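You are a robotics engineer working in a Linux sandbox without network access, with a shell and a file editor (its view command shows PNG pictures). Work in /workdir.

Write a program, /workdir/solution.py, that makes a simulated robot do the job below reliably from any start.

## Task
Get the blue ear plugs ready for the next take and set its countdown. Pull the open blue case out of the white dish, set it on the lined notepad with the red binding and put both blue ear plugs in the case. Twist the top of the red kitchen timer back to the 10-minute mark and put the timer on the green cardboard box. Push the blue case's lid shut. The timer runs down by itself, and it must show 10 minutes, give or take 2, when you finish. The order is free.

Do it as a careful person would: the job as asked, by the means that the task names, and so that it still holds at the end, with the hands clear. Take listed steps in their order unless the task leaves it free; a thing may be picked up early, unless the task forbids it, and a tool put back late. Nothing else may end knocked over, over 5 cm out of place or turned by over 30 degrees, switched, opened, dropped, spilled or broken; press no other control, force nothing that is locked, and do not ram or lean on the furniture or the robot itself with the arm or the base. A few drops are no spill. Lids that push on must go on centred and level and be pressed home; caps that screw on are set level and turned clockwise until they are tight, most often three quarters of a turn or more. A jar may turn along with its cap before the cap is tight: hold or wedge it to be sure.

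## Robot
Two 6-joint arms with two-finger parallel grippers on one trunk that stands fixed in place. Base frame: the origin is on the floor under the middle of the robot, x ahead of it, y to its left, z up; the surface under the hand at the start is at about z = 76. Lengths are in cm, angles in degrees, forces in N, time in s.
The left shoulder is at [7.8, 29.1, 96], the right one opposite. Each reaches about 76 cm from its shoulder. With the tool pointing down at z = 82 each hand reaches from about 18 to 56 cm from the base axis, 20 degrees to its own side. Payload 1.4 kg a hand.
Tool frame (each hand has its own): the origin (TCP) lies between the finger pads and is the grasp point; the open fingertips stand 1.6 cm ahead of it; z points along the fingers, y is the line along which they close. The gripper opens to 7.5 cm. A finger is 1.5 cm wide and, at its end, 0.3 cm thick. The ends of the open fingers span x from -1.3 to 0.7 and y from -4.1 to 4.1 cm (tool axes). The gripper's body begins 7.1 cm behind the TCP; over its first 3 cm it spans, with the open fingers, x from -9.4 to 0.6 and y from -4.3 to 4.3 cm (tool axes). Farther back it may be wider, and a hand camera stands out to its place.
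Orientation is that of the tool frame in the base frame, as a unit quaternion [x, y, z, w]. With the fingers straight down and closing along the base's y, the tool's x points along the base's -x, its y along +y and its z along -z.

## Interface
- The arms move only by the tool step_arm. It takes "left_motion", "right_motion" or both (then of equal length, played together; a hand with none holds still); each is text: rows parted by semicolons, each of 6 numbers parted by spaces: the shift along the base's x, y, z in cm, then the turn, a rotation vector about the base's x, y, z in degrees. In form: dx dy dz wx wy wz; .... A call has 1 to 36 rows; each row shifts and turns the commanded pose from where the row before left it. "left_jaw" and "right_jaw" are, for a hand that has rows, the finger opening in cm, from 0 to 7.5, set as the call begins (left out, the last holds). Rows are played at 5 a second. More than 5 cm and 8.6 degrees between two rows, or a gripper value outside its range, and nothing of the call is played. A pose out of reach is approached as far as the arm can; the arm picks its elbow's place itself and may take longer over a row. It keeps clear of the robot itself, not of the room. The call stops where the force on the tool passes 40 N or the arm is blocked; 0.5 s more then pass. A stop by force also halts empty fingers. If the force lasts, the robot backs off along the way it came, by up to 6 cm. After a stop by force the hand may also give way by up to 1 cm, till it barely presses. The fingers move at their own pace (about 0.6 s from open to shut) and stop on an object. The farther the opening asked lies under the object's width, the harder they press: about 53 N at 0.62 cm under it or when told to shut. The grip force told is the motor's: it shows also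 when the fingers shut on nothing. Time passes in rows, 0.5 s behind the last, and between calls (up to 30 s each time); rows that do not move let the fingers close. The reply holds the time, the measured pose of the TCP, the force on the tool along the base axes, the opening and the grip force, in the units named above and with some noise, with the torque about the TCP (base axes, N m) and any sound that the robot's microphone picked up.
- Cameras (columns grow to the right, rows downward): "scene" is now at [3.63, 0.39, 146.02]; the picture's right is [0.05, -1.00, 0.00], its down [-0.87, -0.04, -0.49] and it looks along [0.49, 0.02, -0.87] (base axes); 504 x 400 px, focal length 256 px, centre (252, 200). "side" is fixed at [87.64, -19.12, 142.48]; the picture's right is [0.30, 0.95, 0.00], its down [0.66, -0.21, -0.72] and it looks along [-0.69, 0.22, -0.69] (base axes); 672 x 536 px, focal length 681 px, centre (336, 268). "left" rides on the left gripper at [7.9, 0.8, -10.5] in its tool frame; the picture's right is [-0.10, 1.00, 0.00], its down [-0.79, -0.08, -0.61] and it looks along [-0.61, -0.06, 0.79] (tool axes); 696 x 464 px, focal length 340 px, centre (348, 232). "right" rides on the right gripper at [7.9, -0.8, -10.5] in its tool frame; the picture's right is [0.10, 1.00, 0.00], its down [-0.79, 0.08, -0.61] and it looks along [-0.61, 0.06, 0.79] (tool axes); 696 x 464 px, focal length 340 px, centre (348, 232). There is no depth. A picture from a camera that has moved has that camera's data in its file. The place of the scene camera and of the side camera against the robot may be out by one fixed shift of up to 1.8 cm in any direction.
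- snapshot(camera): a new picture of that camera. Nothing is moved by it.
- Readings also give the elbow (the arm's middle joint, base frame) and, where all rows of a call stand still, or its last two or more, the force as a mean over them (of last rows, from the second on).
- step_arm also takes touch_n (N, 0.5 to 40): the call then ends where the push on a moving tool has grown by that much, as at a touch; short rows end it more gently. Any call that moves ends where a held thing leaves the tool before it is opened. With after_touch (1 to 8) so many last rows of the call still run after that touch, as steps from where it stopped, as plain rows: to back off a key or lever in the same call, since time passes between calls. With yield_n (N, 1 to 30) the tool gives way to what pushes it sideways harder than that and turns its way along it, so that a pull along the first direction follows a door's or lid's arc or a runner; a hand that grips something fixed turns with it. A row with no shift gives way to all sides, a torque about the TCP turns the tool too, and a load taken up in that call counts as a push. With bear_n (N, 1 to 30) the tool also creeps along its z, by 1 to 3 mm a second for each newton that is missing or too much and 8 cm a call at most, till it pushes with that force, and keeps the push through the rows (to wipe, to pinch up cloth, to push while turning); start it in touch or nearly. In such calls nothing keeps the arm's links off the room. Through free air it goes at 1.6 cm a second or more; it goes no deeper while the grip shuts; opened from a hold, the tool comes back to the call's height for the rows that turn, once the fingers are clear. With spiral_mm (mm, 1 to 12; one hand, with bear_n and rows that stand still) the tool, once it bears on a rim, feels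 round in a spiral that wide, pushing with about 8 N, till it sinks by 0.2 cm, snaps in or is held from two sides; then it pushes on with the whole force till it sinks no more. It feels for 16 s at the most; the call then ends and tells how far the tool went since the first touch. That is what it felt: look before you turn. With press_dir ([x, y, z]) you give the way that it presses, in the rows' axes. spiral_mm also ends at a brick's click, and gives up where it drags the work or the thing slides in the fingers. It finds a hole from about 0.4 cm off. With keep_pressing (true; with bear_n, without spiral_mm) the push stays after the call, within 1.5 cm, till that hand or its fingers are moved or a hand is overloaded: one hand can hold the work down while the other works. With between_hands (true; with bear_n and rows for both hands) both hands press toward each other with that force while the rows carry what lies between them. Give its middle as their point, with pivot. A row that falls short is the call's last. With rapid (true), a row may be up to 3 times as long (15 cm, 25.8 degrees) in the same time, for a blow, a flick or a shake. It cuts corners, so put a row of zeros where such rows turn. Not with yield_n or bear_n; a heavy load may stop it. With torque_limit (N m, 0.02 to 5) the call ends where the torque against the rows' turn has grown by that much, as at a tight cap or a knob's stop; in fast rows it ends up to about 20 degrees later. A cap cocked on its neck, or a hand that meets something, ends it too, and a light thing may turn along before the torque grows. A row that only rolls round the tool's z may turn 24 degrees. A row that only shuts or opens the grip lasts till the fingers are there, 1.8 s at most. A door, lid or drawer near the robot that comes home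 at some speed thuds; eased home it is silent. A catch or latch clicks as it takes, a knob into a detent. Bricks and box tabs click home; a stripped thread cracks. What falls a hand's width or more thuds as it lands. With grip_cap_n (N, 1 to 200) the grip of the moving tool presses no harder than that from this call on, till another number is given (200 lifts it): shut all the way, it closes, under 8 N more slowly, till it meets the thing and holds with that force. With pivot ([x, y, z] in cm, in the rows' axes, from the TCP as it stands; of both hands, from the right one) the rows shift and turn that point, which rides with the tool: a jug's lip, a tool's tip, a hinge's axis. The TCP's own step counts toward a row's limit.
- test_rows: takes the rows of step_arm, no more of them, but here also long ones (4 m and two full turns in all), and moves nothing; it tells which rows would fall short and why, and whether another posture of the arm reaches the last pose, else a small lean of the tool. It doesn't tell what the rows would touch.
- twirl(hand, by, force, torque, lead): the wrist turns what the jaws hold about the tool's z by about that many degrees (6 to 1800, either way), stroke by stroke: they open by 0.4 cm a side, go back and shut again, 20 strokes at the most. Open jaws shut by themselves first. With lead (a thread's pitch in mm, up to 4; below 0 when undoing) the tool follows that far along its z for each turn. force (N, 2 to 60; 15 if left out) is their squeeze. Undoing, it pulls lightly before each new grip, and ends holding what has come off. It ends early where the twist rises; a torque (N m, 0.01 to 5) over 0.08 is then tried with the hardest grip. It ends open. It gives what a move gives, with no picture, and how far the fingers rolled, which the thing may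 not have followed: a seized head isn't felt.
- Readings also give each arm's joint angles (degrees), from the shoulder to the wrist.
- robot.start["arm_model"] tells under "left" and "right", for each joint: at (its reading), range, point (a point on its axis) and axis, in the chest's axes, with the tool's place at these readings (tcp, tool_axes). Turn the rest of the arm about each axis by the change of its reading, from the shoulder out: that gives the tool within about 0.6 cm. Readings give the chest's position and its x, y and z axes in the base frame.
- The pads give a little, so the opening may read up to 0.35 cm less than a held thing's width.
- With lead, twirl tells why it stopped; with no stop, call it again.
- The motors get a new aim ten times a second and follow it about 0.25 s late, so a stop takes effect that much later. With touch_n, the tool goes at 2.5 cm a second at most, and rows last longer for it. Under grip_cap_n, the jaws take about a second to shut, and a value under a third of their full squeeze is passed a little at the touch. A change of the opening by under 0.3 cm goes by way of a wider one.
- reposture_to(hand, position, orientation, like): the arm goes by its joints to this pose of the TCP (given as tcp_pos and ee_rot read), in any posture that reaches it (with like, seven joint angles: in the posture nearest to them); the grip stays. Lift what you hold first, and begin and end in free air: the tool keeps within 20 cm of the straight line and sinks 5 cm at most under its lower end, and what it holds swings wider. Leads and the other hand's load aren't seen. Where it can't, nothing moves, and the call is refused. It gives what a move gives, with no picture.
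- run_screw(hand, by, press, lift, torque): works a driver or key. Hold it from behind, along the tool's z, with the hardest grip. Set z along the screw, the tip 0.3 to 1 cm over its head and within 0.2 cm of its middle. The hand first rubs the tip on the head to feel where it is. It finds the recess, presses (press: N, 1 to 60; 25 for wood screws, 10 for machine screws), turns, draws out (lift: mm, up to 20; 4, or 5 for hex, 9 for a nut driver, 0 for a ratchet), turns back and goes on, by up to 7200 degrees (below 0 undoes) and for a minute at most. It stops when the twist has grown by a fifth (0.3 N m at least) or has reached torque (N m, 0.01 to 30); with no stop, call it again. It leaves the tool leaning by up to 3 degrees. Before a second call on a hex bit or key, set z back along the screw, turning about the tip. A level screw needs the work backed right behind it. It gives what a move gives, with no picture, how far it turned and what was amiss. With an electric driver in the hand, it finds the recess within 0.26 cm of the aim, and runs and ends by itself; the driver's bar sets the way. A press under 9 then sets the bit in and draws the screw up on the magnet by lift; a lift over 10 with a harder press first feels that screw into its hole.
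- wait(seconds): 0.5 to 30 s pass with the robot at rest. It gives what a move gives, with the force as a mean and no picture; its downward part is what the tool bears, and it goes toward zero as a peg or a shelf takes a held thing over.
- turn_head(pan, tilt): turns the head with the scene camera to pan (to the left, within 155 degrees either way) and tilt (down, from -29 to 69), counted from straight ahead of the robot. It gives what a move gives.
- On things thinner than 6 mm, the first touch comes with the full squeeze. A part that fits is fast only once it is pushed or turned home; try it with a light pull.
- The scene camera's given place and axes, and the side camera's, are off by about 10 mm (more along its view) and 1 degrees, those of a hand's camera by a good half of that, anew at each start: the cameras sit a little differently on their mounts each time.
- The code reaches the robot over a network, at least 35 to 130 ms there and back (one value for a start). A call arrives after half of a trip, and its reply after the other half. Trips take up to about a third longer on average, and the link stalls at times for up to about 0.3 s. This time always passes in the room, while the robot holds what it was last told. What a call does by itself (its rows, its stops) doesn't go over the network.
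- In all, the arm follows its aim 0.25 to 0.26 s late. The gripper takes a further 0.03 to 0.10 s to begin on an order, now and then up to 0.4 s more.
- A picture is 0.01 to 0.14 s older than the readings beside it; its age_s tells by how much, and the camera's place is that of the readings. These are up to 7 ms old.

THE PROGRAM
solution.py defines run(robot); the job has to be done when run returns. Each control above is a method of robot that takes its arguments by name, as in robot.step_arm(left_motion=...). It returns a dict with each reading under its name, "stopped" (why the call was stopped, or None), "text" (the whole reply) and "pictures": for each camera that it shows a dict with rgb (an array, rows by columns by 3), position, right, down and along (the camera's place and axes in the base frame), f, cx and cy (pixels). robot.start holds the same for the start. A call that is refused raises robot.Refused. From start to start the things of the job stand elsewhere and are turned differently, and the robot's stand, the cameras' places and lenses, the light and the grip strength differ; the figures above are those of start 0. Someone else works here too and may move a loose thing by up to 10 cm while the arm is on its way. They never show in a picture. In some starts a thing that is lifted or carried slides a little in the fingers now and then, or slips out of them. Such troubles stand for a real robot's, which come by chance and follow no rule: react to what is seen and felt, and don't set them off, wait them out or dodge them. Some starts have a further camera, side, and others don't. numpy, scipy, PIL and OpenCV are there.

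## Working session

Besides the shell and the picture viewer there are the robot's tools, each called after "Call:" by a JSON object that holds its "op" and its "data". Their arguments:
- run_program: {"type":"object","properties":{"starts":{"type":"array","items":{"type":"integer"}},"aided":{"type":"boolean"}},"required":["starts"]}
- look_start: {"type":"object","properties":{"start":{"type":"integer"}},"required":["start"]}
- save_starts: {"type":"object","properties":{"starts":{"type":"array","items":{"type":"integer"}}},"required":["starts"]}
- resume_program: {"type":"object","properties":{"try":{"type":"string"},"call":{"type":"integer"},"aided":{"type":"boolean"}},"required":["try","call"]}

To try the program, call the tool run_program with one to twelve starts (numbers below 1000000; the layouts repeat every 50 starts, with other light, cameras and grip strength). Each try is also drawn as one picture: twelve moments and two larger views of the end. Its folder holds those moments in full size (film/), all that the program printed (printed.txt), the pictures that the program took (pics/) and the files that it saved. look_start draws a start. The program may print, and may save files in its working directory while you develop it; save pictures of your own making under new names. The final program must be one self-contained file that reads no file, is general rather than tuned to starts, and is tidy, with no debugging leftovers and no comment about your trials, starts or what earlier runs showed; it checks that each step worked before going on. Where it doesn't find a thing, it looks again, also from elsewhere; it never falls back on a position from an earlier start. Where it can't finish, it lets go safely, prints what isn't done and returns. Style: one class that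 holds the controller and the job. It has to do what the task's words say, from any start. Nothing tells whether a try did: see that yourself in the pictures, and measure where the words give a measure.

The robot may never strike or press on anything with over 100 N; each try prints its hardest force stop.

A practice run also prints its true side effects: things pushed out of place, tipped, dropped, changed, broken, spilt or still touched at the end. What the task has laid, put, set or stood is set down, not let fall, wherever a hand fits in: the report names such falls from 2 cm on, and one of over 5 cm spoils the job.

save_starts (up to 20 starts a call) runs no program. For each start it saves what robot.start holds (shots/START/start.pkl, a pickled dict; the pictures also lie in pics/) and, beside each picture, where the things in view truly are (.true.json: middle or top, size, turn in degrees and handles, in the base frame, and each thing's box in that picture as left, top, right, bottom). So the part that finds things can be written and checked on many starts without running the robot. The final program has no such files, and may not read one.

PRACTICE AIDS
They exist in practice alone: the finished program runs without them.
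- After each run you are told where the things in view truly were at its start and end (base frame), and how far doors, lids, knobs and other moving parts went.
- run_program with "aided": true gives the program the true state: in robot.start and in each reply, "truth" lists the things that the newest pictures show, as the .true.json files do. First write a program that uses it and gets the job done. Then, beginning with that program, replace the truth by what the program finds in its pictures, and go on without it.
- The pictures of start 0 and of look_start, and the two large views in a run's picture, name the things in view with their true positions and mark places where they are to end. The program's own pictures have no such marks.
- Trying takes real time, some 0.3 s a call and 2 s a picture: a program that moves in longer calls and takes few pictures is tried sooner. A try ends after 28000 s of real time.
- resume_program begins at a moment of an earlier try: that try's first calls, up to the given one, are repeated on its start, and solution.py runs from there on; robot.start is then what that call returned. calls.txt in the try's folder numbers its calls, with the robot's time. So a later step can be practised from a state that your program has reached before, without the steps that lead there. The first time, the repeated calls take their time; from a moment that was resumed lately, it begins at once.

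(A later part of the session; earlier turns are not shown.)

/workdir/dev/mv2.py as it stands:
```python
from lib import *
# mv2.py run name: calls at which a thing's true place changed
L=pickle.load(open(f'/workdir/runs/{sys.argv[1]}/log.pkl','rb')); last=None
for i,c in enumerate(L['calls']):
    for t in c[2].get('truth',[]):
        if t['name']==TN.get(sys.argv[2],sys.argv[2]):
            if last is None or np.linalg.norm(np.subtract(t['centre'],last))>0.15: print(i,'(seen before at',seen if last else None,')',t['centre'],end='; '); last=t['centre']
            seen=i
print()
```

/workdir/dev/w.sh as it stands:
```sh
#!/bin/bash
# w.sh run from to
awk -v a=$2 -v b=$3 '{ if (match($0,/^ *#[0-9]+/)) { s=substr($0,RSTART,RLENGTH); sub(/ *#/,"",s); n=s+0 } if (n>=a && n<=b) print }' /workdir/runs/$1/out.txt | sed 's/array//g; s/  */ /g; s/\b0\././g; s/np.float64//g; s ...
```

Call:
{"op": "run_program", "data": {"starts": [322,326,310,312,303,307,313,324,334,338], "aided": true}}

```text
start 322: the program ran to its end; ended at 172 s after 149 calls; force stops 0; side effects: none; picture: runs/029_start322/film.png
truly, at the start (base frame, cm): ear plug case middle [50.0, 14.0, 77.6], turned -90.0 degrees; test log pad middle [36.3, 6.3, 76.3], turned 179.0 degrees; two-flange ear plug middle [35.0, 26.0, 76.6], turned 130.0 degrees; two-flange ear plug middle [22.1, 15.2, 76.6], turned 173.0 degrees; dial middle [36.0, -10.0, 80.8], turned to 104.2 degrees (shut 0.0, open 355.0); kitchen timer middle [36.0, -10.0, 77.7], turned -90.0 degrees; large ear plug box middle [51.3, -14.4, 77.3], turned -167.0 degrees; ear plug case lid middle [46.7, 14.0, 80.1], turned to 120.0 degrees (shut 0.0, open 170.0); drying dish middle [50.0, 14.0, 77.2], turned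 -90.0 degrees; table tripod middle [50.1, -37.8, 94.2], turned -90.0 degrees; pocket camera middle [50.0, -40.1, 109.4], turned -112.0 degrees; camera swivel arm middle [50.6, -38.5, 114.3], turned to -0.0 degrees (shut -90.0, open 90.0); right mouse button middle [64.8, -20.4, 78.5], slid to -0.0 (shut 0.0, open 0.1); camera head middle [50.3, -39.6, 114.6], turned to -0.0 degrees (shut -45.0, open 45.0)
truly, at the end (base frame, cm): ear plug case middle [36.5, 6.4, 77.5], turned -126.0 degrees; test log pad middle [36.3, 6.3, 76.3], turned 179.0 degrees; two-flange ear plug middle [36.4, 6.1, 77.4], turned 143.0 degrees; two-flange ear plug middle [37.0, 7.0, 77.5], turned 144.0 degrees; dial middle [51.2, -14.7, 83.4], turned to 59.9 degrees (shut 0.0, open 355.0); kitchen timer middle [51.2, -14.7, 80.3], turned -90.0 degrees; large ear plug box middle [51.3, -14.4, 77.3], turned -167.0 degrees; ear plug case lid middle [36.6, 6.4, 78.7], turned to -0.0 degrees (shut 0.0, open 170.0); mobile phone middle [45.3, -45.5, 108.4], turned -112.0 degrees; table tripod middle [50.1, -37.8, 94.2], turned -90.0 degrees; pocket camera middle [50.0, -40.1, 109.4], turned -112.0 degrees; camera head middle [50.3, -39.6, 114.6], turned to -0.0 degrees (shut -45.0, open 45.0); camera swivel arm middle [50.6, -38.5, 114.3], turned to -0.0 degrees (shut -90.0, open 90.0); demonstration ear block middle [46.5, 68.4, 78.1], turned -90.0 degrees; camera cable middle [61.4, -33.1, 89.2]; laptop lid middle [70.4, -44.8, 96.6], turned to 113.5 degrees (shut 0.0, open 135.0)
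truly, parts that move: dial turns from 0 (shut) to 355 (open) degrees: 104.2 at the start, 59.9 to 104.2 on the way, 59.9 at the end; ear plug case lid turns from 0 (shut) to 170 (open) degrees: 120 at the start, -0 to 120.8 on the way, -0 at the end; camera swivel arm turns from -90 (shut) to 90 (open) degrees: -0 at the start, -0 to -0 on the way, -0 at the end; right mouse button slides from 0 (shut) to 1 (open) mm: -0 at the start, -0 to -0 on the way, -0 at the end; camera head turns from -45 (shut) to 45 (open) degrees: -0 at the start, -0 to -0 on the way, -0 at the end; laptop lid turns from 0 (shut) to 135 (open) degrees: 113.5 at the start, 113.5 to 113.5 on the way, 113.5 at the end; ear plug case lid turns from 0 (shut) to 170 (open) degrees: 120 at the start, 120 to 120 on the way, 120 at the end; ear plug case lid turns from 0 (shut) to 170 (open) degrees: 26 at the start, 26 to 26 on the way, 26 at the end
Done; the timer shows 10.0 minutes.

start 326: the program ran to its end; ended at 212 s after 170 calls; force stops 0; side effects: none; picture: runs/029_start326/film.png
truly, at the start (base frame, cm): ear plug case middle [50.0, 14.0, 77.6], turned -90.0 degrees; test log pad middle [24.3, 16.8, 76.3], turned -99.0 degrees; two-flange ear plug middle [22.4, 6.5, 76.6], turned 81.0 degrees; two-flange ear plug middle [25.5, -2.0, 76.6], turned -28.0 degrees; dial middle [36.0, -10.0, 80.8], turned to 104.0 degrees (shut 0.0, open 355.0); kitchen timer middle [36.0, -10.0, 77.7], turned -90.0 degrees; large ear plug box middle [57.1, -6.2, 77.3], turned -74.0 degrees; ear plug case lid middle [46.7, 14.0, 80.1], turned to 120.0 degrees (shut 0.0, open 170.0); demonstration ear block middle [46.5, 68.4, 78.1], turned -90.0 degrees; table tripod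 middle [50.1, -37.7, 94.2], turned -90.0 degrees; drying dish middle [50.0, 14.0, 77.2], turned -90.0 degrees; pocket camera middle [50.0, -40.1, 109.4], turned -112.0 degrees; camera swivel arm middle [50.6, -38.5, 114.3], turned to -0.0 degrees (shut -90.0, open 90.0); camera cable middle [61.4, -33.1, 89.2]; small camera plug middle [52.7, -41.2, 105.9], turned -112.0 degrees; camera head middle [50.3, -39.5, 114.6], turned to -0.0 degrees (shut -45.0, open 45.0)
truly, at the end (base frame, cm): ear plug case middle [26.8, 15.5, 77.5], turned -135.0 degrees; test log pad middle [24.3, 16.8, 76.3], turned -99.0 degrees; two-flange ear plug middle [26.7, 15.0, 77.4], turned -52.0 degrees; two-flange ear plug middle [27.4, 16.1, 77.4], turned -46.0 degrees; dial middle [57.0, -6.2, 83.4], turned to 59.3 degrees (shut 0.0, open 355.0); kitchen timer middle [57.0, -6.2, 80.3], turned -90.0 degrees; large ear plug box middle [57.2, -6.2, 77.3], turned -74.0 degrees; ear plug case lid middle [26.9, 15.5, 78.7], turned to -0.0 degrees (shut 0.0, open 170.0); mobile phone middle [45.3, -45.4, 108.4], turned -112.0 degrees; table tripod middle [50.1, -37.7, 94.2], turned -90.0 degrees; pocket camera middle [50.0, -40.1, 109.4], turned -112.0 degrees; small camera plug middle [52.7, -41.2, 105.9], turned -112.0 degrees; camera head middle [50.3, -39.5, 114.6], turned to -0.0 degrees (shut -45.0, open 45.0); camera swivel arm middle [50.6, -38.5, 114.3], turned to -0.0 degrees (shut -90.0, open 90.0); demonstration ear block middle [46.5, 68.4, 78.1], turned -90.0 degrees; camera cable middle [61.4, -33.1, 89.2]
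truly, parts that move: dial turns from 0 (shut) to 355 (open) degrees: 104 at the start, 59.3 to 104 on the way, 59.3 at the end; ear plug case lid turns from 0 (shut) to 170 (open) degrees: 120 at the start, -0 to 120.2 on the way, -0 at the end; camera swivel arm turns from -90 (shut) to 90 (open) degrees: -0 at the start, -0 to -0 on the way, -0 at the end; camera head turns from -45 (shut) to 45 (open) degrees: -0 at the start, -0 to -0 on the way, -0 at the end; ear plug case lid turns from 0 (shut) to 170 (open) degrees: 120 at the start, 120 to 120 on the way, 120 at the end; ear plug case lid turns from 0 (shut) to 170 (open) degrees: 26 at the start, 26 to 26 on the way, 26 at the end; ear plug case lid turns from 0 (shut) to 170 (open) degrees: 120 at the start, 120 to 120 on the way, 120 at the end; ear plug case lid turns from 0 (shut) to 170 (open) degrees: 120 at the start, 120 to 120 on the way, 120 at the end
Done; the timer shows 9.9 minutes.

start 310: the program ran to its end; ended at 190 s after 172 calls; force stops 0; side effects: none; picture: runs/029_start310/film.png
truly, at the start (base frame, cm): ear plug case middle [55.0, 14.0, 77.6], turned -90.0 degrees; test log pad middle [29.9, 18.6, 76.3], turned -11.0 degrees; two-flange ear plug middle [39.9, 23.8, 76.6], turned 19.0 degrees; two-flange ear plug middle [28.8, 5.1, 76.6], turned 165.0 degrees; dial middle [41.0, -10.0, 80.8], turned to 104.2 degrees (shut 0.0, open 355.0); kitchen timer middle [41.0, -10.0, 77.7], turned -90.0 degrees; large ear plug box middle [57.6, -21.6, 77.3], turned -73.0 degrees; ear plug case lid middle [51.7, 14.0, 80.1], turned to 120.0 degrees (shut 0.0, open 170.0); drying dish middle [55.0, 14.0, 77.2], turned -90.0 degrees
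truly, at the end (base frame, cm): ear plug case middle [29.9, 18.9, 77.5], turned -117.0 degrees; test log pad middle [29.9, 18.6, 76.3], turned -11.0 degrees; two-flange ear plug middle [29.7, 18.4, 77.4], turned -4.0 degrees; two-flange ear plug middle [30.4, 19.5, 77.4], turned 148.0 degrees; dial middle [57.2, -21.9, 83.4], turned to 59.4 degrees (shut 0.0, open 355.0); kitchen timer middle [57.2, -21.9, 80.3], turned -90.0 degrees; large ear plug box middle [57.7, -21.6, 77.3], turned -73.0 degrees; ear plug case lid middle [30.0, 18.8, 78.7], turned to -0.0 degrees (shut 0.0, open 170.0); mobile phone middle [50.3, -45.5, 108.4], turned -112.0 degrees; table tripod middle [55.1, -37.8, 94.2], turned -90.0 degrees; pocket camera middle [55.0, -40.1, 109.4], turned -112.0 degrees; camera head middle [55.3, -39.6, 114.6], turned to -0.0 degrees (shut -45.0, open 45.0); camera swivel arm middle [55.6, -38.5, 114.3], turned to -0.0 degrees (shut -90.0, open 90.0); demonstration ear block middle [51.5, 68.4, 78.1], turned -90.0 degrees
truly, parts that move: dial turns from 0 (shut) to 355 (open) degrees: 104.2 at the start, 59.4 to 104.2 on the way, 59.4 at the end; ear plug case lid turns from 0 (shut) to 170 (open) degrees: 120 at the start, -0 to 120.3 on the way, -0 at the end; camera swivel arm turns from -90 (shut) to 90 (open) degrees: -0 at the start, -0 to -0 on the way, -0 at the end; camera head turns from -45 (shut) to 45 (open) degrees: -0 at the start, -0 to -0 on the way, -0 at the end; right mouse button slides from 0 (shut) to 1 (open) mm: -0 at the start, -0 to -0 on the way, -0 at the end; ear plug case lid turns from 0 (shut) to 170 (open) degrees: 120 at the start, 120 to 120 on the way, 120 at the end; ear plug case lid turns from 0 (shut) to 170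 (open) degrees: 26 at the start, 26 to 26 on the way, 26 at the end; ear plug case lid turns from 0 (shut) to 170 (open) degrees: 120 at the start, 120 to 120 on the way, 120 at the end
Done; the timer shows 9.9 minutes.

start 312: the program ran to its end; ended at 191 s after 157 calls; force stops 0; side effects: none; picture: runs/029_start312/film.png
truly, at the start (base frame, cm): ear plug case middle [60.0, 9.0, 77.6], turned -90.0 degrees; test log pad middle [41.9, 21.7, 76.3], turned -173.0 degrees; two-flange ear plug middle [42.9, 1.4, 76.6], turned -90.0 degrees; two-flange ear plug middle [26.0, 0.1, 76.6], turned -38.0 degrees; dial middle [46.0, -15.0, 80.8], turned to 104.2 degrees (shut 0.0, open 355.0); kitchen timer middle [46.0, -15.0, 77.7], turned -90.0 degrees; large ear plug box middle [57.3, -13.2, 77.3], turned 0.0 degrees; ear plug case lid middle [56.7, 9.0, 80.1], turned to 120.0 degrees (shut 0.0, open 170.0); drying dish middle [60.0, 9.0, 77.2], turned -90.0 degrees; table tripod middle [60.1, -42.8, 94.2], turned -90.0 degrees; pocket camera middle [60.0, -45.1, 109.4], turned -112.0 degrees
truly, at the end (base frame, cm): ear plug case middle [42.5, 21.2, 77.5], turned -96.0 degrees; test log pad middle [41.9, 21.7, 76.3], turned -173.0 degrees; two-flange ear plug middle [42.4, 21.8, 77.4], turned -3.0 degrees; two-flange ear plug middle [42.3, 20.7, 77.4], turned 0.0 degrees; dial middle [57.1, -13.4, 83.4], turned to 59.4 degrees (shut 0.0, open 355.0); kitchen timer middle [57.1, -13.4, 80.3], turned -80.0 degrees; large ear plug box middle [57.3, -13.2, 77.3], turned 0.0 degrees; ear plug case lid middle [42.5, 21.2, 78.7], turned to -0.0 degrees (shut 0.0, open 170.0); mobile phone middle [55.3, -50.5, 108.4], turned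 -112.0 degrees; table tripod middle [60.1, -42.8, 94.2], turned -90.0 degrees; pocket camera middle [60.0, -45.1, 109.4], turned -112.0 degrees; camera head middle [60.3, -44.6, 114.6], turned to -0.0 degrees (shut -45.0, open 45.0); camera swivel arm middle [60.6, -43.5, 114.3], turned to -0.0 degrees (shut -90.0, open 90.0); demonstration ear block middle [56.5, 63.4, 78.1], turned -90.0 degrees
truly, parts that move: dial turns from 0 (shut) to 355 (open) degrees: 104.2 at the start, 59.4 to 104.2 on the way, 59.4 at the end; ear plug case lid turns from 0 (shut) to 170 (open) degrees: 120 at the start, -0 to 120.1 on the way, -0 at the end; camera swivel arm turns from -90 (shut) to 90 (open) degrees: -0 at the start, -0 to -0 on the way, -0 at the end; camera head turns from -45 (shut) to 45 (open) degrees: -0 at the start, -0 to -0 on the way, -0 at the end; ear plug case lid turns from 0 (shut) to 170 (open) degrees: 120 at the start, 120 to 120 on the way, 120 at the end; ear plug case lid turns from 0 (shut) to 170 (open) degrees: 26 at the start, 26 to 26 on the way, 26 at the end; right mouse button slides from 0 (shut) to 1 (open) mm: -0 at the start, -0 to -0 on the way, -0 at the end; ear plug case lid turns from 0 (shut) to 170 (open) degrees: 120 at the start, 120 to 120 on the way, 120 at the end
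Done; the timer shows 10.0 minutes.

start 303: the program ran to its end; ended at 258 s after 202 calls; force stops 0; side effects: none; picture: runs/029_start303/film.png
truly, at the start (base frame, cm): ear plug case middle [55.0, 14.0, 77.6], turned -90.0 degrees; test log pad middle [40.1, 2.4, 76.3], turned -87.0 degrees; two-flange ear plug middle [35.6, 22.0, 76.5], turned -85.0 degrees; two-flange ear plug middle [28.7, -7.5, 76.6], turned -10.0 degrees; dial middle [41.0, -10.0, 80.8], turned to 104.3 degrees (shut 0.0, open 355.0); kitchen timer middle [41.0, -10.0, 77.7], turned -90.0 degrees; large ear plug box middle [66.4, -6.9, 77.3], turned -84.0 degrees; ear plug case lid middle [51.7, 14.0, 80.1], turned to 120.0 degrees (shut 0.0, open 170.0); drying dish middle [55.0, 14.0, 77.2], turned -90.0 degrees; table tripod middle [55.1, -37.7, 94.2], turned -90.0 degrees; pocket camera middle [55.0, -40.1, 109.4], turned -112.0 degrees
truly, at the end (base frame, cm): ear plug case middle [40.2, 2.5, 77.5], turned -129.0 degrees; test log pad middle [40.1, 2.4, 76.3], turned -87.0 degrees; two-flange ear plug middle [40.3, 1.9, 77.4], turned -25.0 degrees; two-flange ear plug middle [40.7, 3.1, 77.4], turned -32.0 degrees; dial middle [66.3, -7.1, 83.4], turned to 58.7 degrees (shut 0.0, open 355.0); kitchen timer middle [66.3, -7.1, 80.3], turned -90.0 degrees; large ear plug box middle [66.4, -6.9, 77.3], turned -84.0 degrees; ear plug case lid middle [40.3, 2.4, 78.7], turned to -0.0 degrees (shut 0.0, open 170.0); mobile phone middle [50.3, -45.4, 108.4], turned -112.0 degrees; table tripod middle [55.1, -37.7, 94.2], turned -90.0 degrees; pocket camera middle [55.0, -40.1, 109.4], turned -112.0 degrees; camera power button middle [56.2, -41.3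, 107.6], slid to -0.0 (shut 0.0, open 0.1); camera record button middle [56.7, -40.0, 107.6], slid to -0.0 (shut 0.0, open 0.1); small camera plug middle [57.7, -41.2, 105.9], turned -112.0 degrees; camera head middle [55.3, -39.5, 114.6], turned to -0.0 degrees (shut -45.0, open 45.0); camera swivel arm middle [55.6, -38.5, 114.3], turned to -0.0 degrees (shut -90.0, open 90.0)
truly, parts that move: dial turns from 0 (shut) to 355 (open) degrees: 104.3 at the start, 58.7 to 104.3 on the way, 58.7 at the end; ear plug case lid turns from 0 (shut) to 170 (open) degrees: 120 at the start, -0 to 120.1 on the way, -0 at the end; camera record button slides from 0 (shut) to 1 (open) mm: -0 at the start, -0 to -0 on the way, -0 at the end; camera swivel arm turns from -90 (shut) to 90 (open) degrees: -0 at the start, -0 to -0 on the way, -0 at the end; camera power button slides from 0 (shut) to 1 (open) mm: -0 at the start, -0 to -0 on the way, -0 at the end; camera head turns from -45 (shut) to 45 (open) degrees: -0 at the start, -0 to -0 on the way, -0 at the end; right mouse button slides from 0 (shut) to 1 (open) mm: -0 at the start, -0 to -0 on the way, -0 at the end; mouse wheel turns from 0 (shut) to 360 (open) degrees: -0 at the start, -0 to -0 on the way, -0 at the end
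Setback: there is no way to set the case down
Done; the timer shows 9.9 minutes.

start 307: the program ran to its end; ended at 217 s after 164 calls; force stops 0; side effects: none; picture: runs/029_start307/film.png
truly, at the start (base frame, cm): ear plug case middle [53.7, 17.0, 77.6], turned -45.0 degrees; test log pad middle [35.2, 12.6, 76.3], turned 114.0 degrees; two-flange ear plug middle [42.7, -3.3, 76.6], turned 158.0 degrees; two-flange ear plug middle [35.5, -13.1, 76.6], turned 2.0 degrees; dial middle [60.8, -9.9, 80.8], turned to 104.2 degrees (shut 0.0, open 355.0); kitchen timer middle [60.8, -9.9, 77.7], turned -45.0 degrees; large ear plug box middle [64.9, 1.7, 77.3], turned -147.0 degrees; ear plug case lid middle [51.4, 14.7, 80.1], turned to 120.0 degrees (shut 0.0, open 170.0); drying dish middle [53.7, 17.0, 77.2], turned -45.0 degrees; demonstration ear block middle [12.8, 53.0, 78.1], turned -45.0 degrees
truly, at the end (base frame, cm): ear plug case middle [35.3, 12.5, 77.5], turned -125.0 degrees; test log pad middle [35.2, 12.6, 76.3], turned 114.0 degrees; two-flange ear plug middle [34.6, 12.1, 77.4], turned 121.0 degrees; two-flange ear plug middle [35.5, 12.8, 77.4], turned -40.0 degrees; dial middle [65.0, 1.7, 83.4], turned to 59.6 degrees (shut 0.0, open 355.0); kitchen timer middle [65.0, 1.7, 80.3], turned -25.0 degrees; large ear plug box middle [65.0, 1.8, 77.3], turned -147.0 degrees; ear plug case lid middle [35.4, 12.5, 78.7], turned to -0.0 degrees (shut 0.0, open 170.0); demonstration ear block middle [12.8, 53.0, 78.1], turned -45.0 degrees
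truly, parts that move: dial turns from 0 (shut) to 355 (open) degrees: 104.2 at the start, 59.6 to 104.2 on the way, 59.6 at the end; ear plug case lid turns from 0 (shut) to 170 (open) degrees: 120 at the start, -0 to 120.2 on the way, -0 at the end; ear plug case lid turns from 0 (shut) to 170 (open) degrees: 120 at the start, 120 to 120 on the way, 120 at the end; ear plug case lid turns from 0 (shut) to 170 (open) degrees: 26 at the start, 26 to 26 on the way, 26 at the end; right mouse button slides from 0 (shut) to 1 (open) mm: -0 at the start, -0 to -0 on the way, -0 at the end; left mouse button slides from 0 (shut) to 1 (open) mm: -0 at the start, -0 to -0 on the way, -0 at the end; ear plug case lid turns from 0 (shut) to 170 (open) degrees: 120 at the start, 120 to 120 on the way, 120 at the end; ear plug case lid turns from 0 (shut) to 170 (open) degrees: 120 at the start, 120 to 120 on the way, 120 at the end
Done; the timer shows 10.0 minutes.

start 313: the program ran to its end; ended at 209 s after 167 calls; force stops 0; side effects: none; picture: runs/029_start313/film.png
truly, at the start (base frame, cm): ear plug case middle [60.0, 14.0, 77.6], turned -90.0 degrees; test log pad middle [42.3, 3.7, 76.3], turned 2.0 degrees; two-flange ear plug middle [42.2, 19.6, 76.6], turned 62.0 degrees; two-flange ear plug middle [36.4, 15.0, 76.6], turned -96.0 degrees; dial middle [46.0, -10.0, 80.8], turned to 104.2 degrees (shut 0.0, open 355.0); kitchen timer middle [46.0, -10.0, 77.7], turned -90.0 degrees; large ear plug box middle [65.3, -14.6, 77.3], turned -34.0 degrees; ear plug case lid middle [56.7, 14.0, 80.1], turned to 120.0 degrees (shut 0.0, open 170.0); drying dish middle [60.0, 14.0, 77.2], turned -90.0 degrees; table tripod middle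 [60.1, -37.8, 94.2], turned -90.0 degrees; pocket camera middle [60.0, -40.1, 109.4], turned -112.0 degrees; mobile phone middle [55.3, -45.5, 108.4], turned -112.0 degrees; camera swivel arm middle [60.6, -38.5, 114.3], turned to -0.0 degrees (shut -90.0, open 90.0); camera head middle [60.3, -39.6, 114.6], turned to -0.0 degrees (shut -45.0, open 45.0); small camera plug middle [62.7, -41.2, 105.9], turned -112.0 degrees
truly, at the end (base frame, cm): ear plug case middle [39.8, 6.3, 77.5], turned -123.0 degrees; test log pad middle [42.3, 3.7, 76.3], turned 2.0 degrees; two-flange ear plug middle [40.1, 6.8, 77.4], turned -33.0 degrees; two-flange ear plug middle [39.7, 5.7, 77.4], turned 145.0 degrees; dial middle [65.4, -14.7, 83.4], turned to 58.7 degrees (shut 0.0, open 355.0); kitchen timer middle [65.4, -14.7, 80.3], turned -97.0 degrees; large ear plug box middle [65.3, -14.6, 77.3], turned -34.0 degrees; ear plug case lid middle [39.9, 6.3, 78.7], turned to -0.0 degrees (shut 0.0, open 170.0); mobile phone middle [55.3, -45.5, 108.4], turned -112.0 degrees; table tripod middle [60.1, -37.8, 94.2], turned -90.0 degrees; pocket camera middle [60.0, -40.1, 109.4], turned -112.0 degrees; camera head middle [60.3, -39.6, 114.6], turned to -0.0 degrees (shut -45.0, open 45.0); small camera plug middle [62.7, -41.2, 105.9], turned -112.0 degrees; camera swivel arm middle [60.6, -38.5, 114.3], turned to -0.0 degrees (shut -90.0, open 90.0); demonstration ear block middle [56.5, 68.4, 78.1], turned -90.0 degrees
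truly, parts that move: dial turns from 0 (shut) to 355 (open) degrees: 104.2 at the start, 58.7 to 104.2 on the way, 58.7 at the end; ear plug case lid turns from 0 (shut) to 170 (open) degrees: 120 at the start, -0 to 120.1 on the way, -0 at the end; camera swivel arm turns from -90 (shut) to 90 (open) degrees: -0 at the start, -0 to -0 on the way, -0 at the end; camera head turns from -45 (shut) to 45 (open) degrees: -0 at the start, -0 to -0 on the way, -0 at the end; ear plug case lid turns from 0 (shut) to 170 (open) degrees: 120 at the start, 120 to 120 on the way, 120 at the end; ear plug case lid turns from 0 (shut) to 170 (open) degrees: 26 at the start, 26 to 26 on the way, 26 at the end; ear plug case lid turns from 0 (shut) to 170 (open) degrees: 120 at the start, 120 to 120 on the way, 120 at the end; ear plug case lid turns from 0 (shut) to 170 (open) degrees: 120 at the start, 120 to 120 on the way, 120 at the end
Setback: the timer is no longer where it was
Done; the timer shows 9.9 minutes.

start 324: the program ran to its end; ended at 305 s after 250 calls; force stops 0; side effects: plug box was pushed out of place; picture: runs/029_start324/film.png
truly, at the start (base frame, cm): ear plug case middle [55.0, 14.0, 77.6], turned -90.0 degrees; test log pad middle [40.1, 15.8, 76.3], turned 157.0 degrees; two-flange ear plug middle [25.1, 22.1, 76.6], turned 154.0 degrees; two-flange ear plug middle [43.8, 4.0, 76.6], turned 43.0 degrees; dial middle [41.0, -10.0, 80.8], turned to 104.2 degrees (shut 0.0, open 355.0); kitchen timer middle [41.0, -10.0, 77.7], turned -90.0 degrees; large ear plug box middle [60.3, -6.3, 77.3], turned -26.0 degrees; ear plug case lid middle [51.7, 14.0, 80.1], turned to 120.0 degrees (shut 0.0, open 170.0); drying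 dish middle [55.0, 14.0, 77.2], turned -90.0 degrees; table tripod middle [55.1, -37.7, 94.2], turned -90.0 degrees
truly, at the end (base frame, cm): ear plug case middle [40.5, 16.5, 77.5], turned -112.0 degrees; test log pad middle [40.1, 15.8, 76.3], turned 157.0 degrees; two-flange ear plug middle [40.0, 15.8, 77.5], turned 141.0 degrees; two-flange ear plug middle [40.4, 16.8, 77.4], turned -29.0 degrees; dial middle [66.3, -7.5, 83.4], turned to 68.0 degrees (shut 0.0, open 355.0); kitchen timer middle [66.3, -7.5, 80.3], turned -106.0 degrees; large ear plug box middle [65.9, -7.1, 77.3], turned -12.0 degrees; ear plug case lid middle [40.6, 16.5, 78.7], turned to -0.0 degrees (shut 0.0, open 170.0); mobile phone middle [50.3, -45.4, 108.4], turned -112.0 degrees; table tripod middle [55.1, -37.7, 94.2], turned -90.0 degrees; pocket camera middle [55.0, -40.1, 109.4], turned -112.0 degrees; camera head middle [55.3, -39.5, 114.6], turned to -0.0 degrees (shut -45.0, open 45.0); camera swivel arm middle [55.6, -38.5, 114.3], turned to -0.0 degrees (shut -90.0, open 90.0); demonstration ear block middle [51.5, 68.4, 78.1], turned -90.0 degrees
truly, parts that move: dial turns from 0 (shut) to 355 (open) degrees: 104.2 at the start, 8.7 to 104.2 on the way, 68 at the end; ear plug case lid turns from 0 (shut) to 170 (open) degrees: 120 at the start, -0 to 120.4 on the way, -0 at the end; camera swivel arm turns from -90 (shut) to 90 (open) degrees: -0 at the start, -0 to -0 on the way, -0 at the end; camera head turns from -45 (shut) to 45 (open) degrees: -0 at the start, -0 to -0 on the way, -0 at the end; right mouse button slides from 0 (shut) to 1 (open) mm: -0 at the start, -0 to -0 on the way, -0 at the end; ear plug case lid turns from 0 (shut) to 170 (open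) degrees: 120 at the start, 120 to 120 on the way, 120 at the end; ear plug case lid turns from 0 (shut) to 170 (open) degrees: 26 at the start, 26 to 26 on the way, 26 at the end; ear plug case lid turns from 0 (shut) to 170 (open) degrees: 120 at the start, 120 to 120 on the way, 120 at the end
Setback: the box is no longer where it was
Setback: the right hand did not get there: stopped in row 10 (right hand): the held thing left the tool; the commanded pose is now the measured one
Done; the timer shows 11.2 minutes.

start 334: the program ran to its end; ended at 192 s after 162 calls; force stops 0; side effects: none; picture: runs/029_start334/film.png
truly, at the start (base frame, cm): ear plug case middle [60.0, 14.0, 77.6], turned -90.0 degrees; test log pad middle [44.4, 11.8, 76.3], turned -90.0 degrees; two-flange ear plug middle [34.5, 23.1, 76.6], turned 63.0 degrees; two-flange ear plug middle [39.5, 3.6, 76.6], turned 123.0 degrees; dial middle [46.0, -10.0, 80.8], turned to 104.2 degrees (shut 0.0, open 355.0); kitchen timer middle [46.0, -10.0, 77.7], turned -90.0 degrees; large ear plug box middle [61.9, -11.2, 77.3], turned -106.0 degrees; ear plug case lid middle [56.7, 14.0, 80.1], turned to 120.0 degrees (shut 0.0, open 170.0); drying dish middle [60.0, 14.0, 77.2], turned -90.0 degrees
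truly, at the end (base frame, cm): ear plug case middle [44.1, 11.6, 77.5], turned -116.0 degrees; test log pad middle [44.4, 11.8, 76.3], turned -90.0 degrees; two-flange ear plug middle [43.7, 11.1, 77.4], turned -28.0 degrees; two-flange ear plug middle [44.5, 12.1, 77.4], turned 148.0 degrees; dial middle [61.8, -11.3, 83.4], turned to 59.3 degrees (shut 0.0, open 355.0); kitchen timer middle [61.8, -11.3, 80.3], turned -80.0 degrees; large ear plug box middle [61.9, -11.2, 77.3], turned -106.0 degrees; ear plug case lid middle [44.2, 11.6, 78.7], turned to -0.0 degrees (shut 0.0, open 170.0); mobile phone middle [55.3, -45.5, 108.4], turned -112.0 degrees; table tripod middle [60.1, -37.8, 94.2], turned -90.0 degrees; pocket camera middle [60.0, -40.1, 109.4], turned -112.0 degrees; camera head middle [60.3, -39.6, 114.6], turned to -0.0 degrees (shut -45.0, open 45.0); camera swivel arm middle [60.6, -38.5, 114.3], turned to -0.0 degrees (shut -90.0, open 90.0); demonstration ear block middle [56.5, 68.4, 78.1], turned -90.0 degrees
truly, parts that move: dial turns from 0 (shut) to 355 (open) degrees: 104.2 at the start, 59.3 to 104.2 on the way, 59.3 at the end; ear plug case lid turns from 0 (shut) to 170 (open) degrees: 120 at the start, -0 to 120.1 on the way, -0 at the end; camera swivel arm turns from -90 (shut) to 90 (open) degrees: -0 at the start, -0 to -0 on the way, -0 at the end; camera head turns from -45 (shut) to 45 (open) degrees: -0 at the start, -0 to -0 on the way, -0 at the end; ear plug case lid turns from 0 (shut) to 170 (open) degrees: 120 at the start, 120 to 120 on the way, 120 at the end; ear plug case lid turns from 0 (shut) to 170 (open) degrees: 26 at the start, 26 to 26 on the way, 26 at the end; right mouse button slides from 0 (shut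) to 1 (open) mm: -0 at the start, -0 to -0 on the way, -0 at the end; ear plug case lid turns from 0 (shut) to 170 (open) degrees: 120 at the start, 120 to 120 on the way, 120 at the end
Done; the timer shows 9.9 minutes.

start 338: the program ran to its end; ended at 195 s after 160 calls; force stops 0; side effects: none; picture: runs/029_start338/film.png
truly, at the start (base frame, cm): ear plug case middle [60.0, 4.0, 77.6], turned -90.0 degrees; test log pad middle [43.1, 7.7, 76.3], turned 100.0 degrees; two-flange ear plug middle [30.4, 11.6, 76.6], turned -160.0 degrees; two-flange ear plug middle [26.7, 0.9, 76.6], turned 85.0 degrees; dial middle [46.0, -20.0, 80.8], turned to 104.3 degrees (shut 0.0, open 355.0); kitchen timer middle [46.0, -20.0, 77.7], turned -90.0 degrees; large ear plug box middle [59.0, -33.1, 77.3], turned -73.0 degrees; ear plug case lid middle [56.7, 4.0, 80.1], turned to 120.0 degrees (shut 0.0, open 170.0); drying dish middle [60.0, 4.0, 77.2], turned -90.0 degrees
truly, at the end (base frame, cm): ear plug case middle [43.1, 7.6, 77.5], turned -117.0 degrees; test log pad middle [43.1, 7.7, 76.3], turned 100.0 degrees; two-flange ear plug middle [43.6, 8.3, 77.4], turned 148.0 degrees; two-flange ear plug middle [42.6, 7.0, 77.4], turned 149.0 degrees; dial middle [58.7, -33.1, 83.4], turned to 60.4 degrees (shut 0.0, open 355.0); kitchen timer middle [58.7, -33.1, 80.3], turned -99.0 degrees; large ear plug box middle [59.0, -33.1, 77.3], turned -73.0 degrees; ear plug case lid middle [43.2, 7.6, 78.7], turned to -0.0 degrees (shut 0.0, open 170.0); mobile phone middle [55.3, -55.5, 108.4], turned -112.0 degrees; table tripod middle [60.1, -47.8, 94.2], turned -90.0 degrees; pocket camera middle [60.0, -50.1, 109.4], turned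 -112.0 degrees; camera record button middle [61.7, -50.0, 107.6], slid to -0.0 (shut 0.0, open 0.1); camera head middle [60.3, -49.6, 114.6], turned to -0.0 degrees (shut -45.0, open 45.0); camera swivel arm middle [60.6, -48.5, 114.3], turned to -0.0 degrees (shut -90.0, open 90.0); demonstration ear block middle [56.5, 58.4, 78.1], turned -90.0 degrees
truly, parts that move: dial turns from 0 (shut) to 355 (open) degrees: 104.3 at the start, 60.4 to 104.3 on the way, 60.4 at the end; ear plug case lid turns from 0 (shut) to 170 (open) degrees: 120 at the start, -0 to 120.2 on the way, -0 at the end; camera swivel arm turns from -90 (shut) to 90 (open) degrees: -0 at the start, -0 to -0 on the way, -0 at the end; camera record button slides from 0 (shut) to 1 (open) mm: -0 at the start, -0 to -0 on the way, -0 at the end; camera head turns from -45 (shut) to 45 (open) degrees: -0 at the start, -0 to -0 on the way, -0 at the end; ear plug case lid turns from 0 (shut) to 170 (open) degrees: 120 at the start, 120 to 120 on the way, 120 at the end; ear plug case lid turns from 0 (shut) to 170 (open) degrees: 26 at the start, 26 to 26 on the way, 26 at the end; right mouse button slides from 0 (shut) to 1 (open) mm: -0 at the start, -0 to -0 on the way, -0 at the end
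Done; the timer shows 10.2 minutes.
```

```bash
cd /workdir && python3 dev/mv2.py 029_start324 'large ear plug box'; grep -n "STEP" runs/029_start324/out.txt | tr '\n' ' '; echo; dev/w.sh 029_start324 132 200 190 | grep -v settle; grep -h slide runs/029*/out.txt | tr '\n' ' '
```

```text
0 (seen before at None ) [60.3, -6.3, 77.3]; 151 (seen before at 150 ) [65.8, -7.1, 77.3]; 
12:STEP move_case 43:STEP pack_plug 92:STEP pack_plug 137:STEP shut_lid 157:STEP shut_lid 177:STEP shut_lid 191:STEP read_timer 213:STEP twist_timer 232:STEP move_timer 275:STEP check_timer 284:STEP move_timer 308:STEP check_timer 317:STEP twist_timer 348:STEP twist_timer 367:STEP move_timer 
#132 t=152.6 r [41.24 -10.11 81.81] y13 l-0 F [-.8 -.6 15.4] gap 6.08 30.5 
#133 t=153.4 r [41.27 -10.09 81.96] y13 l-0 F [3.2 2.1 .4] gap 6.08 30.8 
#134 t=154.4 r [41.25 -10.08 81.91] y13 l-0 F [3.8 1.8 -.3] gap 7.5 .1 
#135 t=155.9 r [41.27 -10.18 84.88] y13 l-0 F [9.1 4.4 -1.2] gap 7.5 .2 
 #136 look right box(1) tim(0) plugs [] .3s
 dial {'mark': (180.0) 'past': (.41666666666666785) 'q': (.8437995125659634) 'tens': ([.15 .37 .19 .22 .33 .21])}
 TRUE timer [41.0 -10.0 77.7] -90.0 0 | dial [41.0 -10.0 80.8] 62.6
STEP move_timer
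 choose take the timer to the box ('right' 20 34) 36
#137 t=160.5 r [57.96 -7.55 88.16] y20 l34 F [-11.3 -5.0 -1.5] gap 7.5 .0 
 #138 look right box(1) dis(5) plugs [] .2s
#139 t=163.2 r [38.68 -10.64 85.55] y10 l34 F [5.5 3.5 -1.0] gap 7.5 .1 
 #140 look right box(1) tim(0) dis(2) plugs [] .3s
#141 t=165.5 r [40.01 -10.37 79.87] y10 l34 F [-1.7 .4 2.1] gap 7.5 .1 
#142 t=166.3 r [40.2 -10.48 79.94] y10 l34 F [-2.9 -1.1 .2] gap 7.5 .0 
 #143 look right tim(3) plugs [] .2s
#144 t=167.3 r [40.17 -10.49 79.56] y10 l34 F [-3.3 -.9 1.0] gap 7.5 .0 
#145 t=168.1 r [40.37 -10.4 79.7] y10 l34 F [-2.9 -1.0 .2] gap 7.5 .0 
#147 t=169.1 r [40.41 -10.36 79.76] y10 l34 F [-2.1 -.9 .7] gap 7.5 .1 
#148 t=170.5 r [40.41 -10.36 79.77] y10 l34 F [-1.7 -.1 -.4] gap 6.14 30.7 
#149 t=171.4 r [39.9 -10.67 81.2] y10 l32 F [3.2 2.8 -5.4] gap 6.14 30.5 
 slide 2.9
 choose get there (2 0) 7
#151 t=174.5 r [59.88 -6.91 84.57] y20 l33 F [-2.5 .2 .0] gap 6.04 29.6 
 #152 look scene dis(0) not(-0) plugs [] .2s
 #153 look right plugs [] .1s
#154 t=175.8 r [59.76 -6.91 84.25] y20 l33 F [13.2 5.9 -3.6] gap 6.04 29.4 
 #155 look scene dis(-0) not(-0) plugs [] .2s
 #156 look right plugs [] .1s
#157 t=177.1 r [59.7 -6.82 84.19] y20 l33 F [1.1 1.0 -.8] gap 6.04 30.0 
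 #158 look scene dis(-0) not(-0) plugs [] .2s
 #159 look right plugs [] .1s
PRINT Setback: the box is no longer where it was
 choose get there (1 0) 5
#160 t=180.5 r [40.93 -10.37 82.94] y10 l35 F [-.9 .1 3.5] gap 6.04 29.8 
#161 t=181.7 r [42.15 -9.72 82.82] y10 l38 F [-.7 -1.5 9.7] gap 6.04 30.0 
#162 t=182.9 r [43.22 -9.13 82.69] y10 l41 F [-2.9 -1.4 10.8] gap 6.04 29.4 
#163 t=183.9 r [43.41 -9.2 82.83] y10 l41 F [-.4 .7 -.7] gap 6.04 29.6 
#164 t=185.0 r [43.4 -9.16 82.83] y10 l41 F [.9 1.9 -1.2] gap 7.45 .0 
#165 t=186.6 r [41.38 -9.58 88.97] y10 l41 F [4.2 1.5 -1.9] gap 7.45 .1 
#166 t=192.2 r [26.55 -48.67 103.09] y31 l6 F [-1.0 2.6 -2.3] gap 7.45 .0 
 #167 look scene !box(39) box(-0) tim(-1) dis(0) not(-0) plugs [] .2s
STEP check_timer
 #168 look scene box(-0) tim(-1) dis(0) not(-0) plugs [] .2s
 choose take a close look ('right' 0 8 9) 53
#169 t=194.9 r [26.65 -19.48 100.71] y13 l19 F [2.6 -.3 1.8] gap 7.45 .1 
#170 t=197.2 r [43.15 -9.34 89.89] y29 l8 F [-7.1 -4.7 -2.2] gap 7.45 .1 
 #171 look right tim(1) cas(2) not(-3) plugs [] .4s
 way timer [43.86 -8.94 75.87 2.03 .] 1.0 .8969080416210763
 TRUE timer [43.5 -8.9 77.7] -130.0 0 | dial [43.5 -8.9 80.8] 14.7
STEP move_timer
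 choose take the timer to the box ('right' 20 46) 47
#172 t=203.8 r [62.89 -8.56 88.13] y20 l46 F [-3.9 -1.7 -.3] gap 7.45 .1 
 #173 look right box(1) plugs [] .1s
#174 t=206.6 r [40.63 -9.74 85.77] y10 l46 F [6.7 2.5 -2.0] gap 7.45 .0 
 #175 look right box(1) tim(-0) dis(3) plugs [] .3s
#176 t=208.3 r [41.18 -9.63 82.65] y10 l45 F [-2.3 -.2 3.6] gap 7.45 .1 
 #177 look right tim(9) dis(4) plugs [] .2s
#178 t=210.0 r [42.59 -9.42 79.49] y10 l46 F [-2.3 -.1 3.5] gap 7.45 .0 
#180 t=210.9 r [42.61 -9.42 79.53] y10 l46 F [-.9 -.2 -.2] gap 7.45 .0 
#181 t=212.3 r [42.66 -9.37 79.51] y10 l46 F [-1.0 .7 .2] gap 6.14 30.5 
#182 t=213.3 r [42.01 -9.74 80.54] y10 l44 F [.7 -.5 -5.8] gap 6.14 30.8 
 slide 1.7
 choose get there (1 0) 5
#184 t=216.1 r [58.51 -8.33 84.14] y16 l46 F [6.5 2.4 -.2] gap 2.46 .1 stopped in row 10 (right hand): the held thing left the tool; the comm {'stopped in row 10 (right hand)': 'the held thi
PRINT Setback: the right hand did not get there: stopped in row 10 (right hand): the held thing left the tool; the commanded pose is now the measured one
#185 t=217.1 r [58.36 -8.25 83.96] y16 l46 F [4.4 1.4 -1.0] gap .0 5.5 
#186 t=218.2 r [58.43 -8.35 83.94] y16 l46 F [2.3 2.0 -.3] gap 4.0 .0 
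#187 t=225.1 r [26.48 -49.12 103.53] y31 l7 F [-1.8 2.6 -2.8] gap 4.0 .1 
 #188 look scene box(0) !tim(32) tim(-1) dis(0) not(-0) plugs [] .2s
STEP check_timer
 #189 look scene box(-0) tim(-1) dis(-0) not(-0) plugs [] .2s
 choose take a close look ('right' 0 8 9) 55
#190 t=227.8 r [26.98 -19.55 100.68] y13 l19 F [3.6 2.3 3.1] gap 4.0 .0 
#191 t=230.3 r [46.4 -9.55 90.52] y26 l8 F [-11.5 -4.9 -3.0] gap 7.5 .0 
 #192 look right box(2) tim(-0) dis(1) cas(2) plugs [] .4s
 way timer [47.53 -9.2 75.88 -1.16 .] 1.0 .8996995967963849
 TRUE timer [47.2 -9.1 77.7] -131.0 0 | dial [47.2 -9.1 80.8] 10.0
STEP twist_timer
 choose twist the timer ('right' -30 0) 5
 choose get there (0 0) 1
#193 t=233.3 r [47.39 -9.03 86.16] y-26 l1 F [-2.0 -.6 2.0] gap 7.5 .2 
 #194 look right tim(0) plugs [] .1s
#195 t=235.2 r [47.51 -9.28 82.4] y-26 l1 F [-2.3 .5 2.0] gap 7.5 .1 
#196 t=235.9 r [47.65 -9.31 82.26] y-26 l1 F [1.9 .6 1.5] gap 7.5 .1 
#197 t=236.7 r [47.43 -9.4 81.76] y-26 l1 F [7.6 4.3 .0] gap 7.5 .1 
#198 t=237.6 r [47.32 -9.4 81.74] y-26 l1 F [-10.1 -3.5 .1] gap 7.5 .0 
 #199 look right tim(1) plugs [] .1s
#200 t=238.6 r [47.43 -9.49 82.] y-26 l0 F [-1.6 -.9 .6] gap 7.5 .1 
      slide 0.7       slide 3.2       slide -0.1       slide 0.0       slide 1.2       slide 0.3       slide 2.9       slide 1.7       slide 1.3       slide 1.5       slide 1.3       slide 0.8 
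```

```bash
cd /workdir && dev/w.sh 029_start303 1 30 170 | grep -v settle; cd dev; python3 trip.py '029*'
```

```text
#2 t=2.6 l [34.11 20.45 97.67] y0 l1 F [.1 .6 1.5] gap 7.5 .1 
#2 t=2.6 r [26.24 -7.6 97.68] y0 l0 F [.1 .2 .6] gap 7.5 .0 
 #4 look left dis(-6) not(-9) plugs [([34.9 22.])] .3s
 #6 look right box(-0) tim(0) not(-19) plugs [([35.3 22.4]) ([28.7 -7.3])] .3s
#7 t=7.3 l [35.79 14.83 98.23] y-6 l18 F [-3.4 3.0 -1.5] gap 7.5 .1 
#7 t=7.3 r [35.69 -14.07 99.43] y7 l19 F [-3.2 -2.9 -1.9] gap 7.5 .0 
 #8 look left tim(2) dis(3) not(1) plugs [] .3s
 #9 look right box(1) tim(1) dis(2) not(-12) plugs [] .4s
#10 t=10.8 l [24.95 47.61 101.9] y-29 l3 F [-.3 -.9 -1.4] gap 7.5 .2 
#10 t=10.8 r [26.3 -47.51 102.41] y31 l6 F [-1.5 1.4 -1.2] gap 7.5 .1 
 #11 look scene box(1) tim(-0) dis(0) plugs [] .2s
STEP move_case
 choose take a close look ('left' 0 16 9) 66
#12 t=13.3 l [26.87 20.82 99.65] y-9 l13 F [1.7 .8 1.9] gap 7.5 .1 
#13 t=16.2 l [52.84 13.42 87.58] y-20 l16 F [-10.3 2.8 -1.3] gap 7.5 .1 
 #14 look left dis(2) cas(0) not(-11) plugs [] .4s
 choose grasp the case ('left' 0 15) 5
 choose set the case down (0 0 0) 1
#15 t=18.2 l [53.29 14.36 86.] y-0 l15 F [-1.5 .5 -.1] gap 5.41 .0 
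 #16 look left box(1) dis(2) cas(1) plugs [] .3s
#17 t=20.5 l [53.78 14.56 81.16] y0 l15 F [-2.8 -.2 1.7] gap 5.41 .0 
 #18 look left box(0) dis(2) cas(1) plugs [] .3s
#19 t=22.1 l [54.13 14.5 78.94] y0 l15 F [-5.1 1.0 1.9] gap 5.41 .0 
 #20 look left box(0) dis(1) cas(1) plugs [] .4s
#21 t=23.4 l [54.09 14.45 78.97] y0 l15 F [-5.8 1.8 .0] gap 5.41 .1 
#22 t=25.4 l [54.1 14.45 78.99] y0 l15 F [-4.6 1.6 .7] gap 3.79 11.0 
#23 t=27.0 l [54. 14.44 81.38] y0 l14 F [11.3 -3.3 -1.3] gap 3.79 11.0 
 choose get there (1 0) 5
#24 t=30.0 l [39.45 3.27 80.82] y-38 l15 F [-1.2 1.4 1.5] gap 3.79 11.0 
 #25 look left dis(1) not(-18) plugs [] .2s
#26 t=31.4 l [39.33 3.11 79.94] y-39 l15 F [1.4 -.5 2.5] gap 3.79 11.1 
#27 t=32.6 l [39.32 3.12 78.92] y-39 l15 F [2.3 -1.5 2.7] gap 3.79 11.4 
#28 t=33.4 l [39.36 3.15 78.97] y-39 l15 F [-2.5 2.7 .8] gap 3.79 11.9 
#29 t=34.5 l [39.42 3.17 78.97] y-38 l15 F [.0 .4 .4] gap 5.39 .1 
#30 t=36.1 l [38.56 3.85 84.7] y-38 l15 F [.2 .0 -1.5] gap 5.39 .2 
([13.8, 6.7, 0.8], [16.5, 19.1, 36.7])
(np.float64(5.4), 145, '9/10', [46.0, -20.0]) 029_start338 0 [55.3, -55.5]
(np.float64(6.3), 10, '9/11', [36.0, -14.0]) 029_start326 0 [45.3, -45.4]
(np.float64(6.4), 145, '8/9', [41.0, -10.0]) 029_start310 0 [50.3, -45.5]
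(np.float64(7.9), 10, '9/11', [36.0, -14.0]) 029_start322 0 [45.3, -45.5]
(np.float64(9.4), 235, '9/17', [46.0, -10.0]) 029_start324 0 [50.3, -45.4]
(np.float64(10.8), 152, '8/9', [53.0, -7.0]) 029_start313 0 [55.3, -45.5]
(np.float64(11.8), 10, '9/11', [36.0, -14.0]) 029_start303 0 [50.3, -45.4]
(np.float64(12.8), 147, '9/10', [46.0, -11.0]) 029_start334 0 [55.3, -45.5]
(np.float64(15.9), 118, '6/7', [45.0, -15.0]) 029_start312 0 [55.3, -50.5]
[]
```

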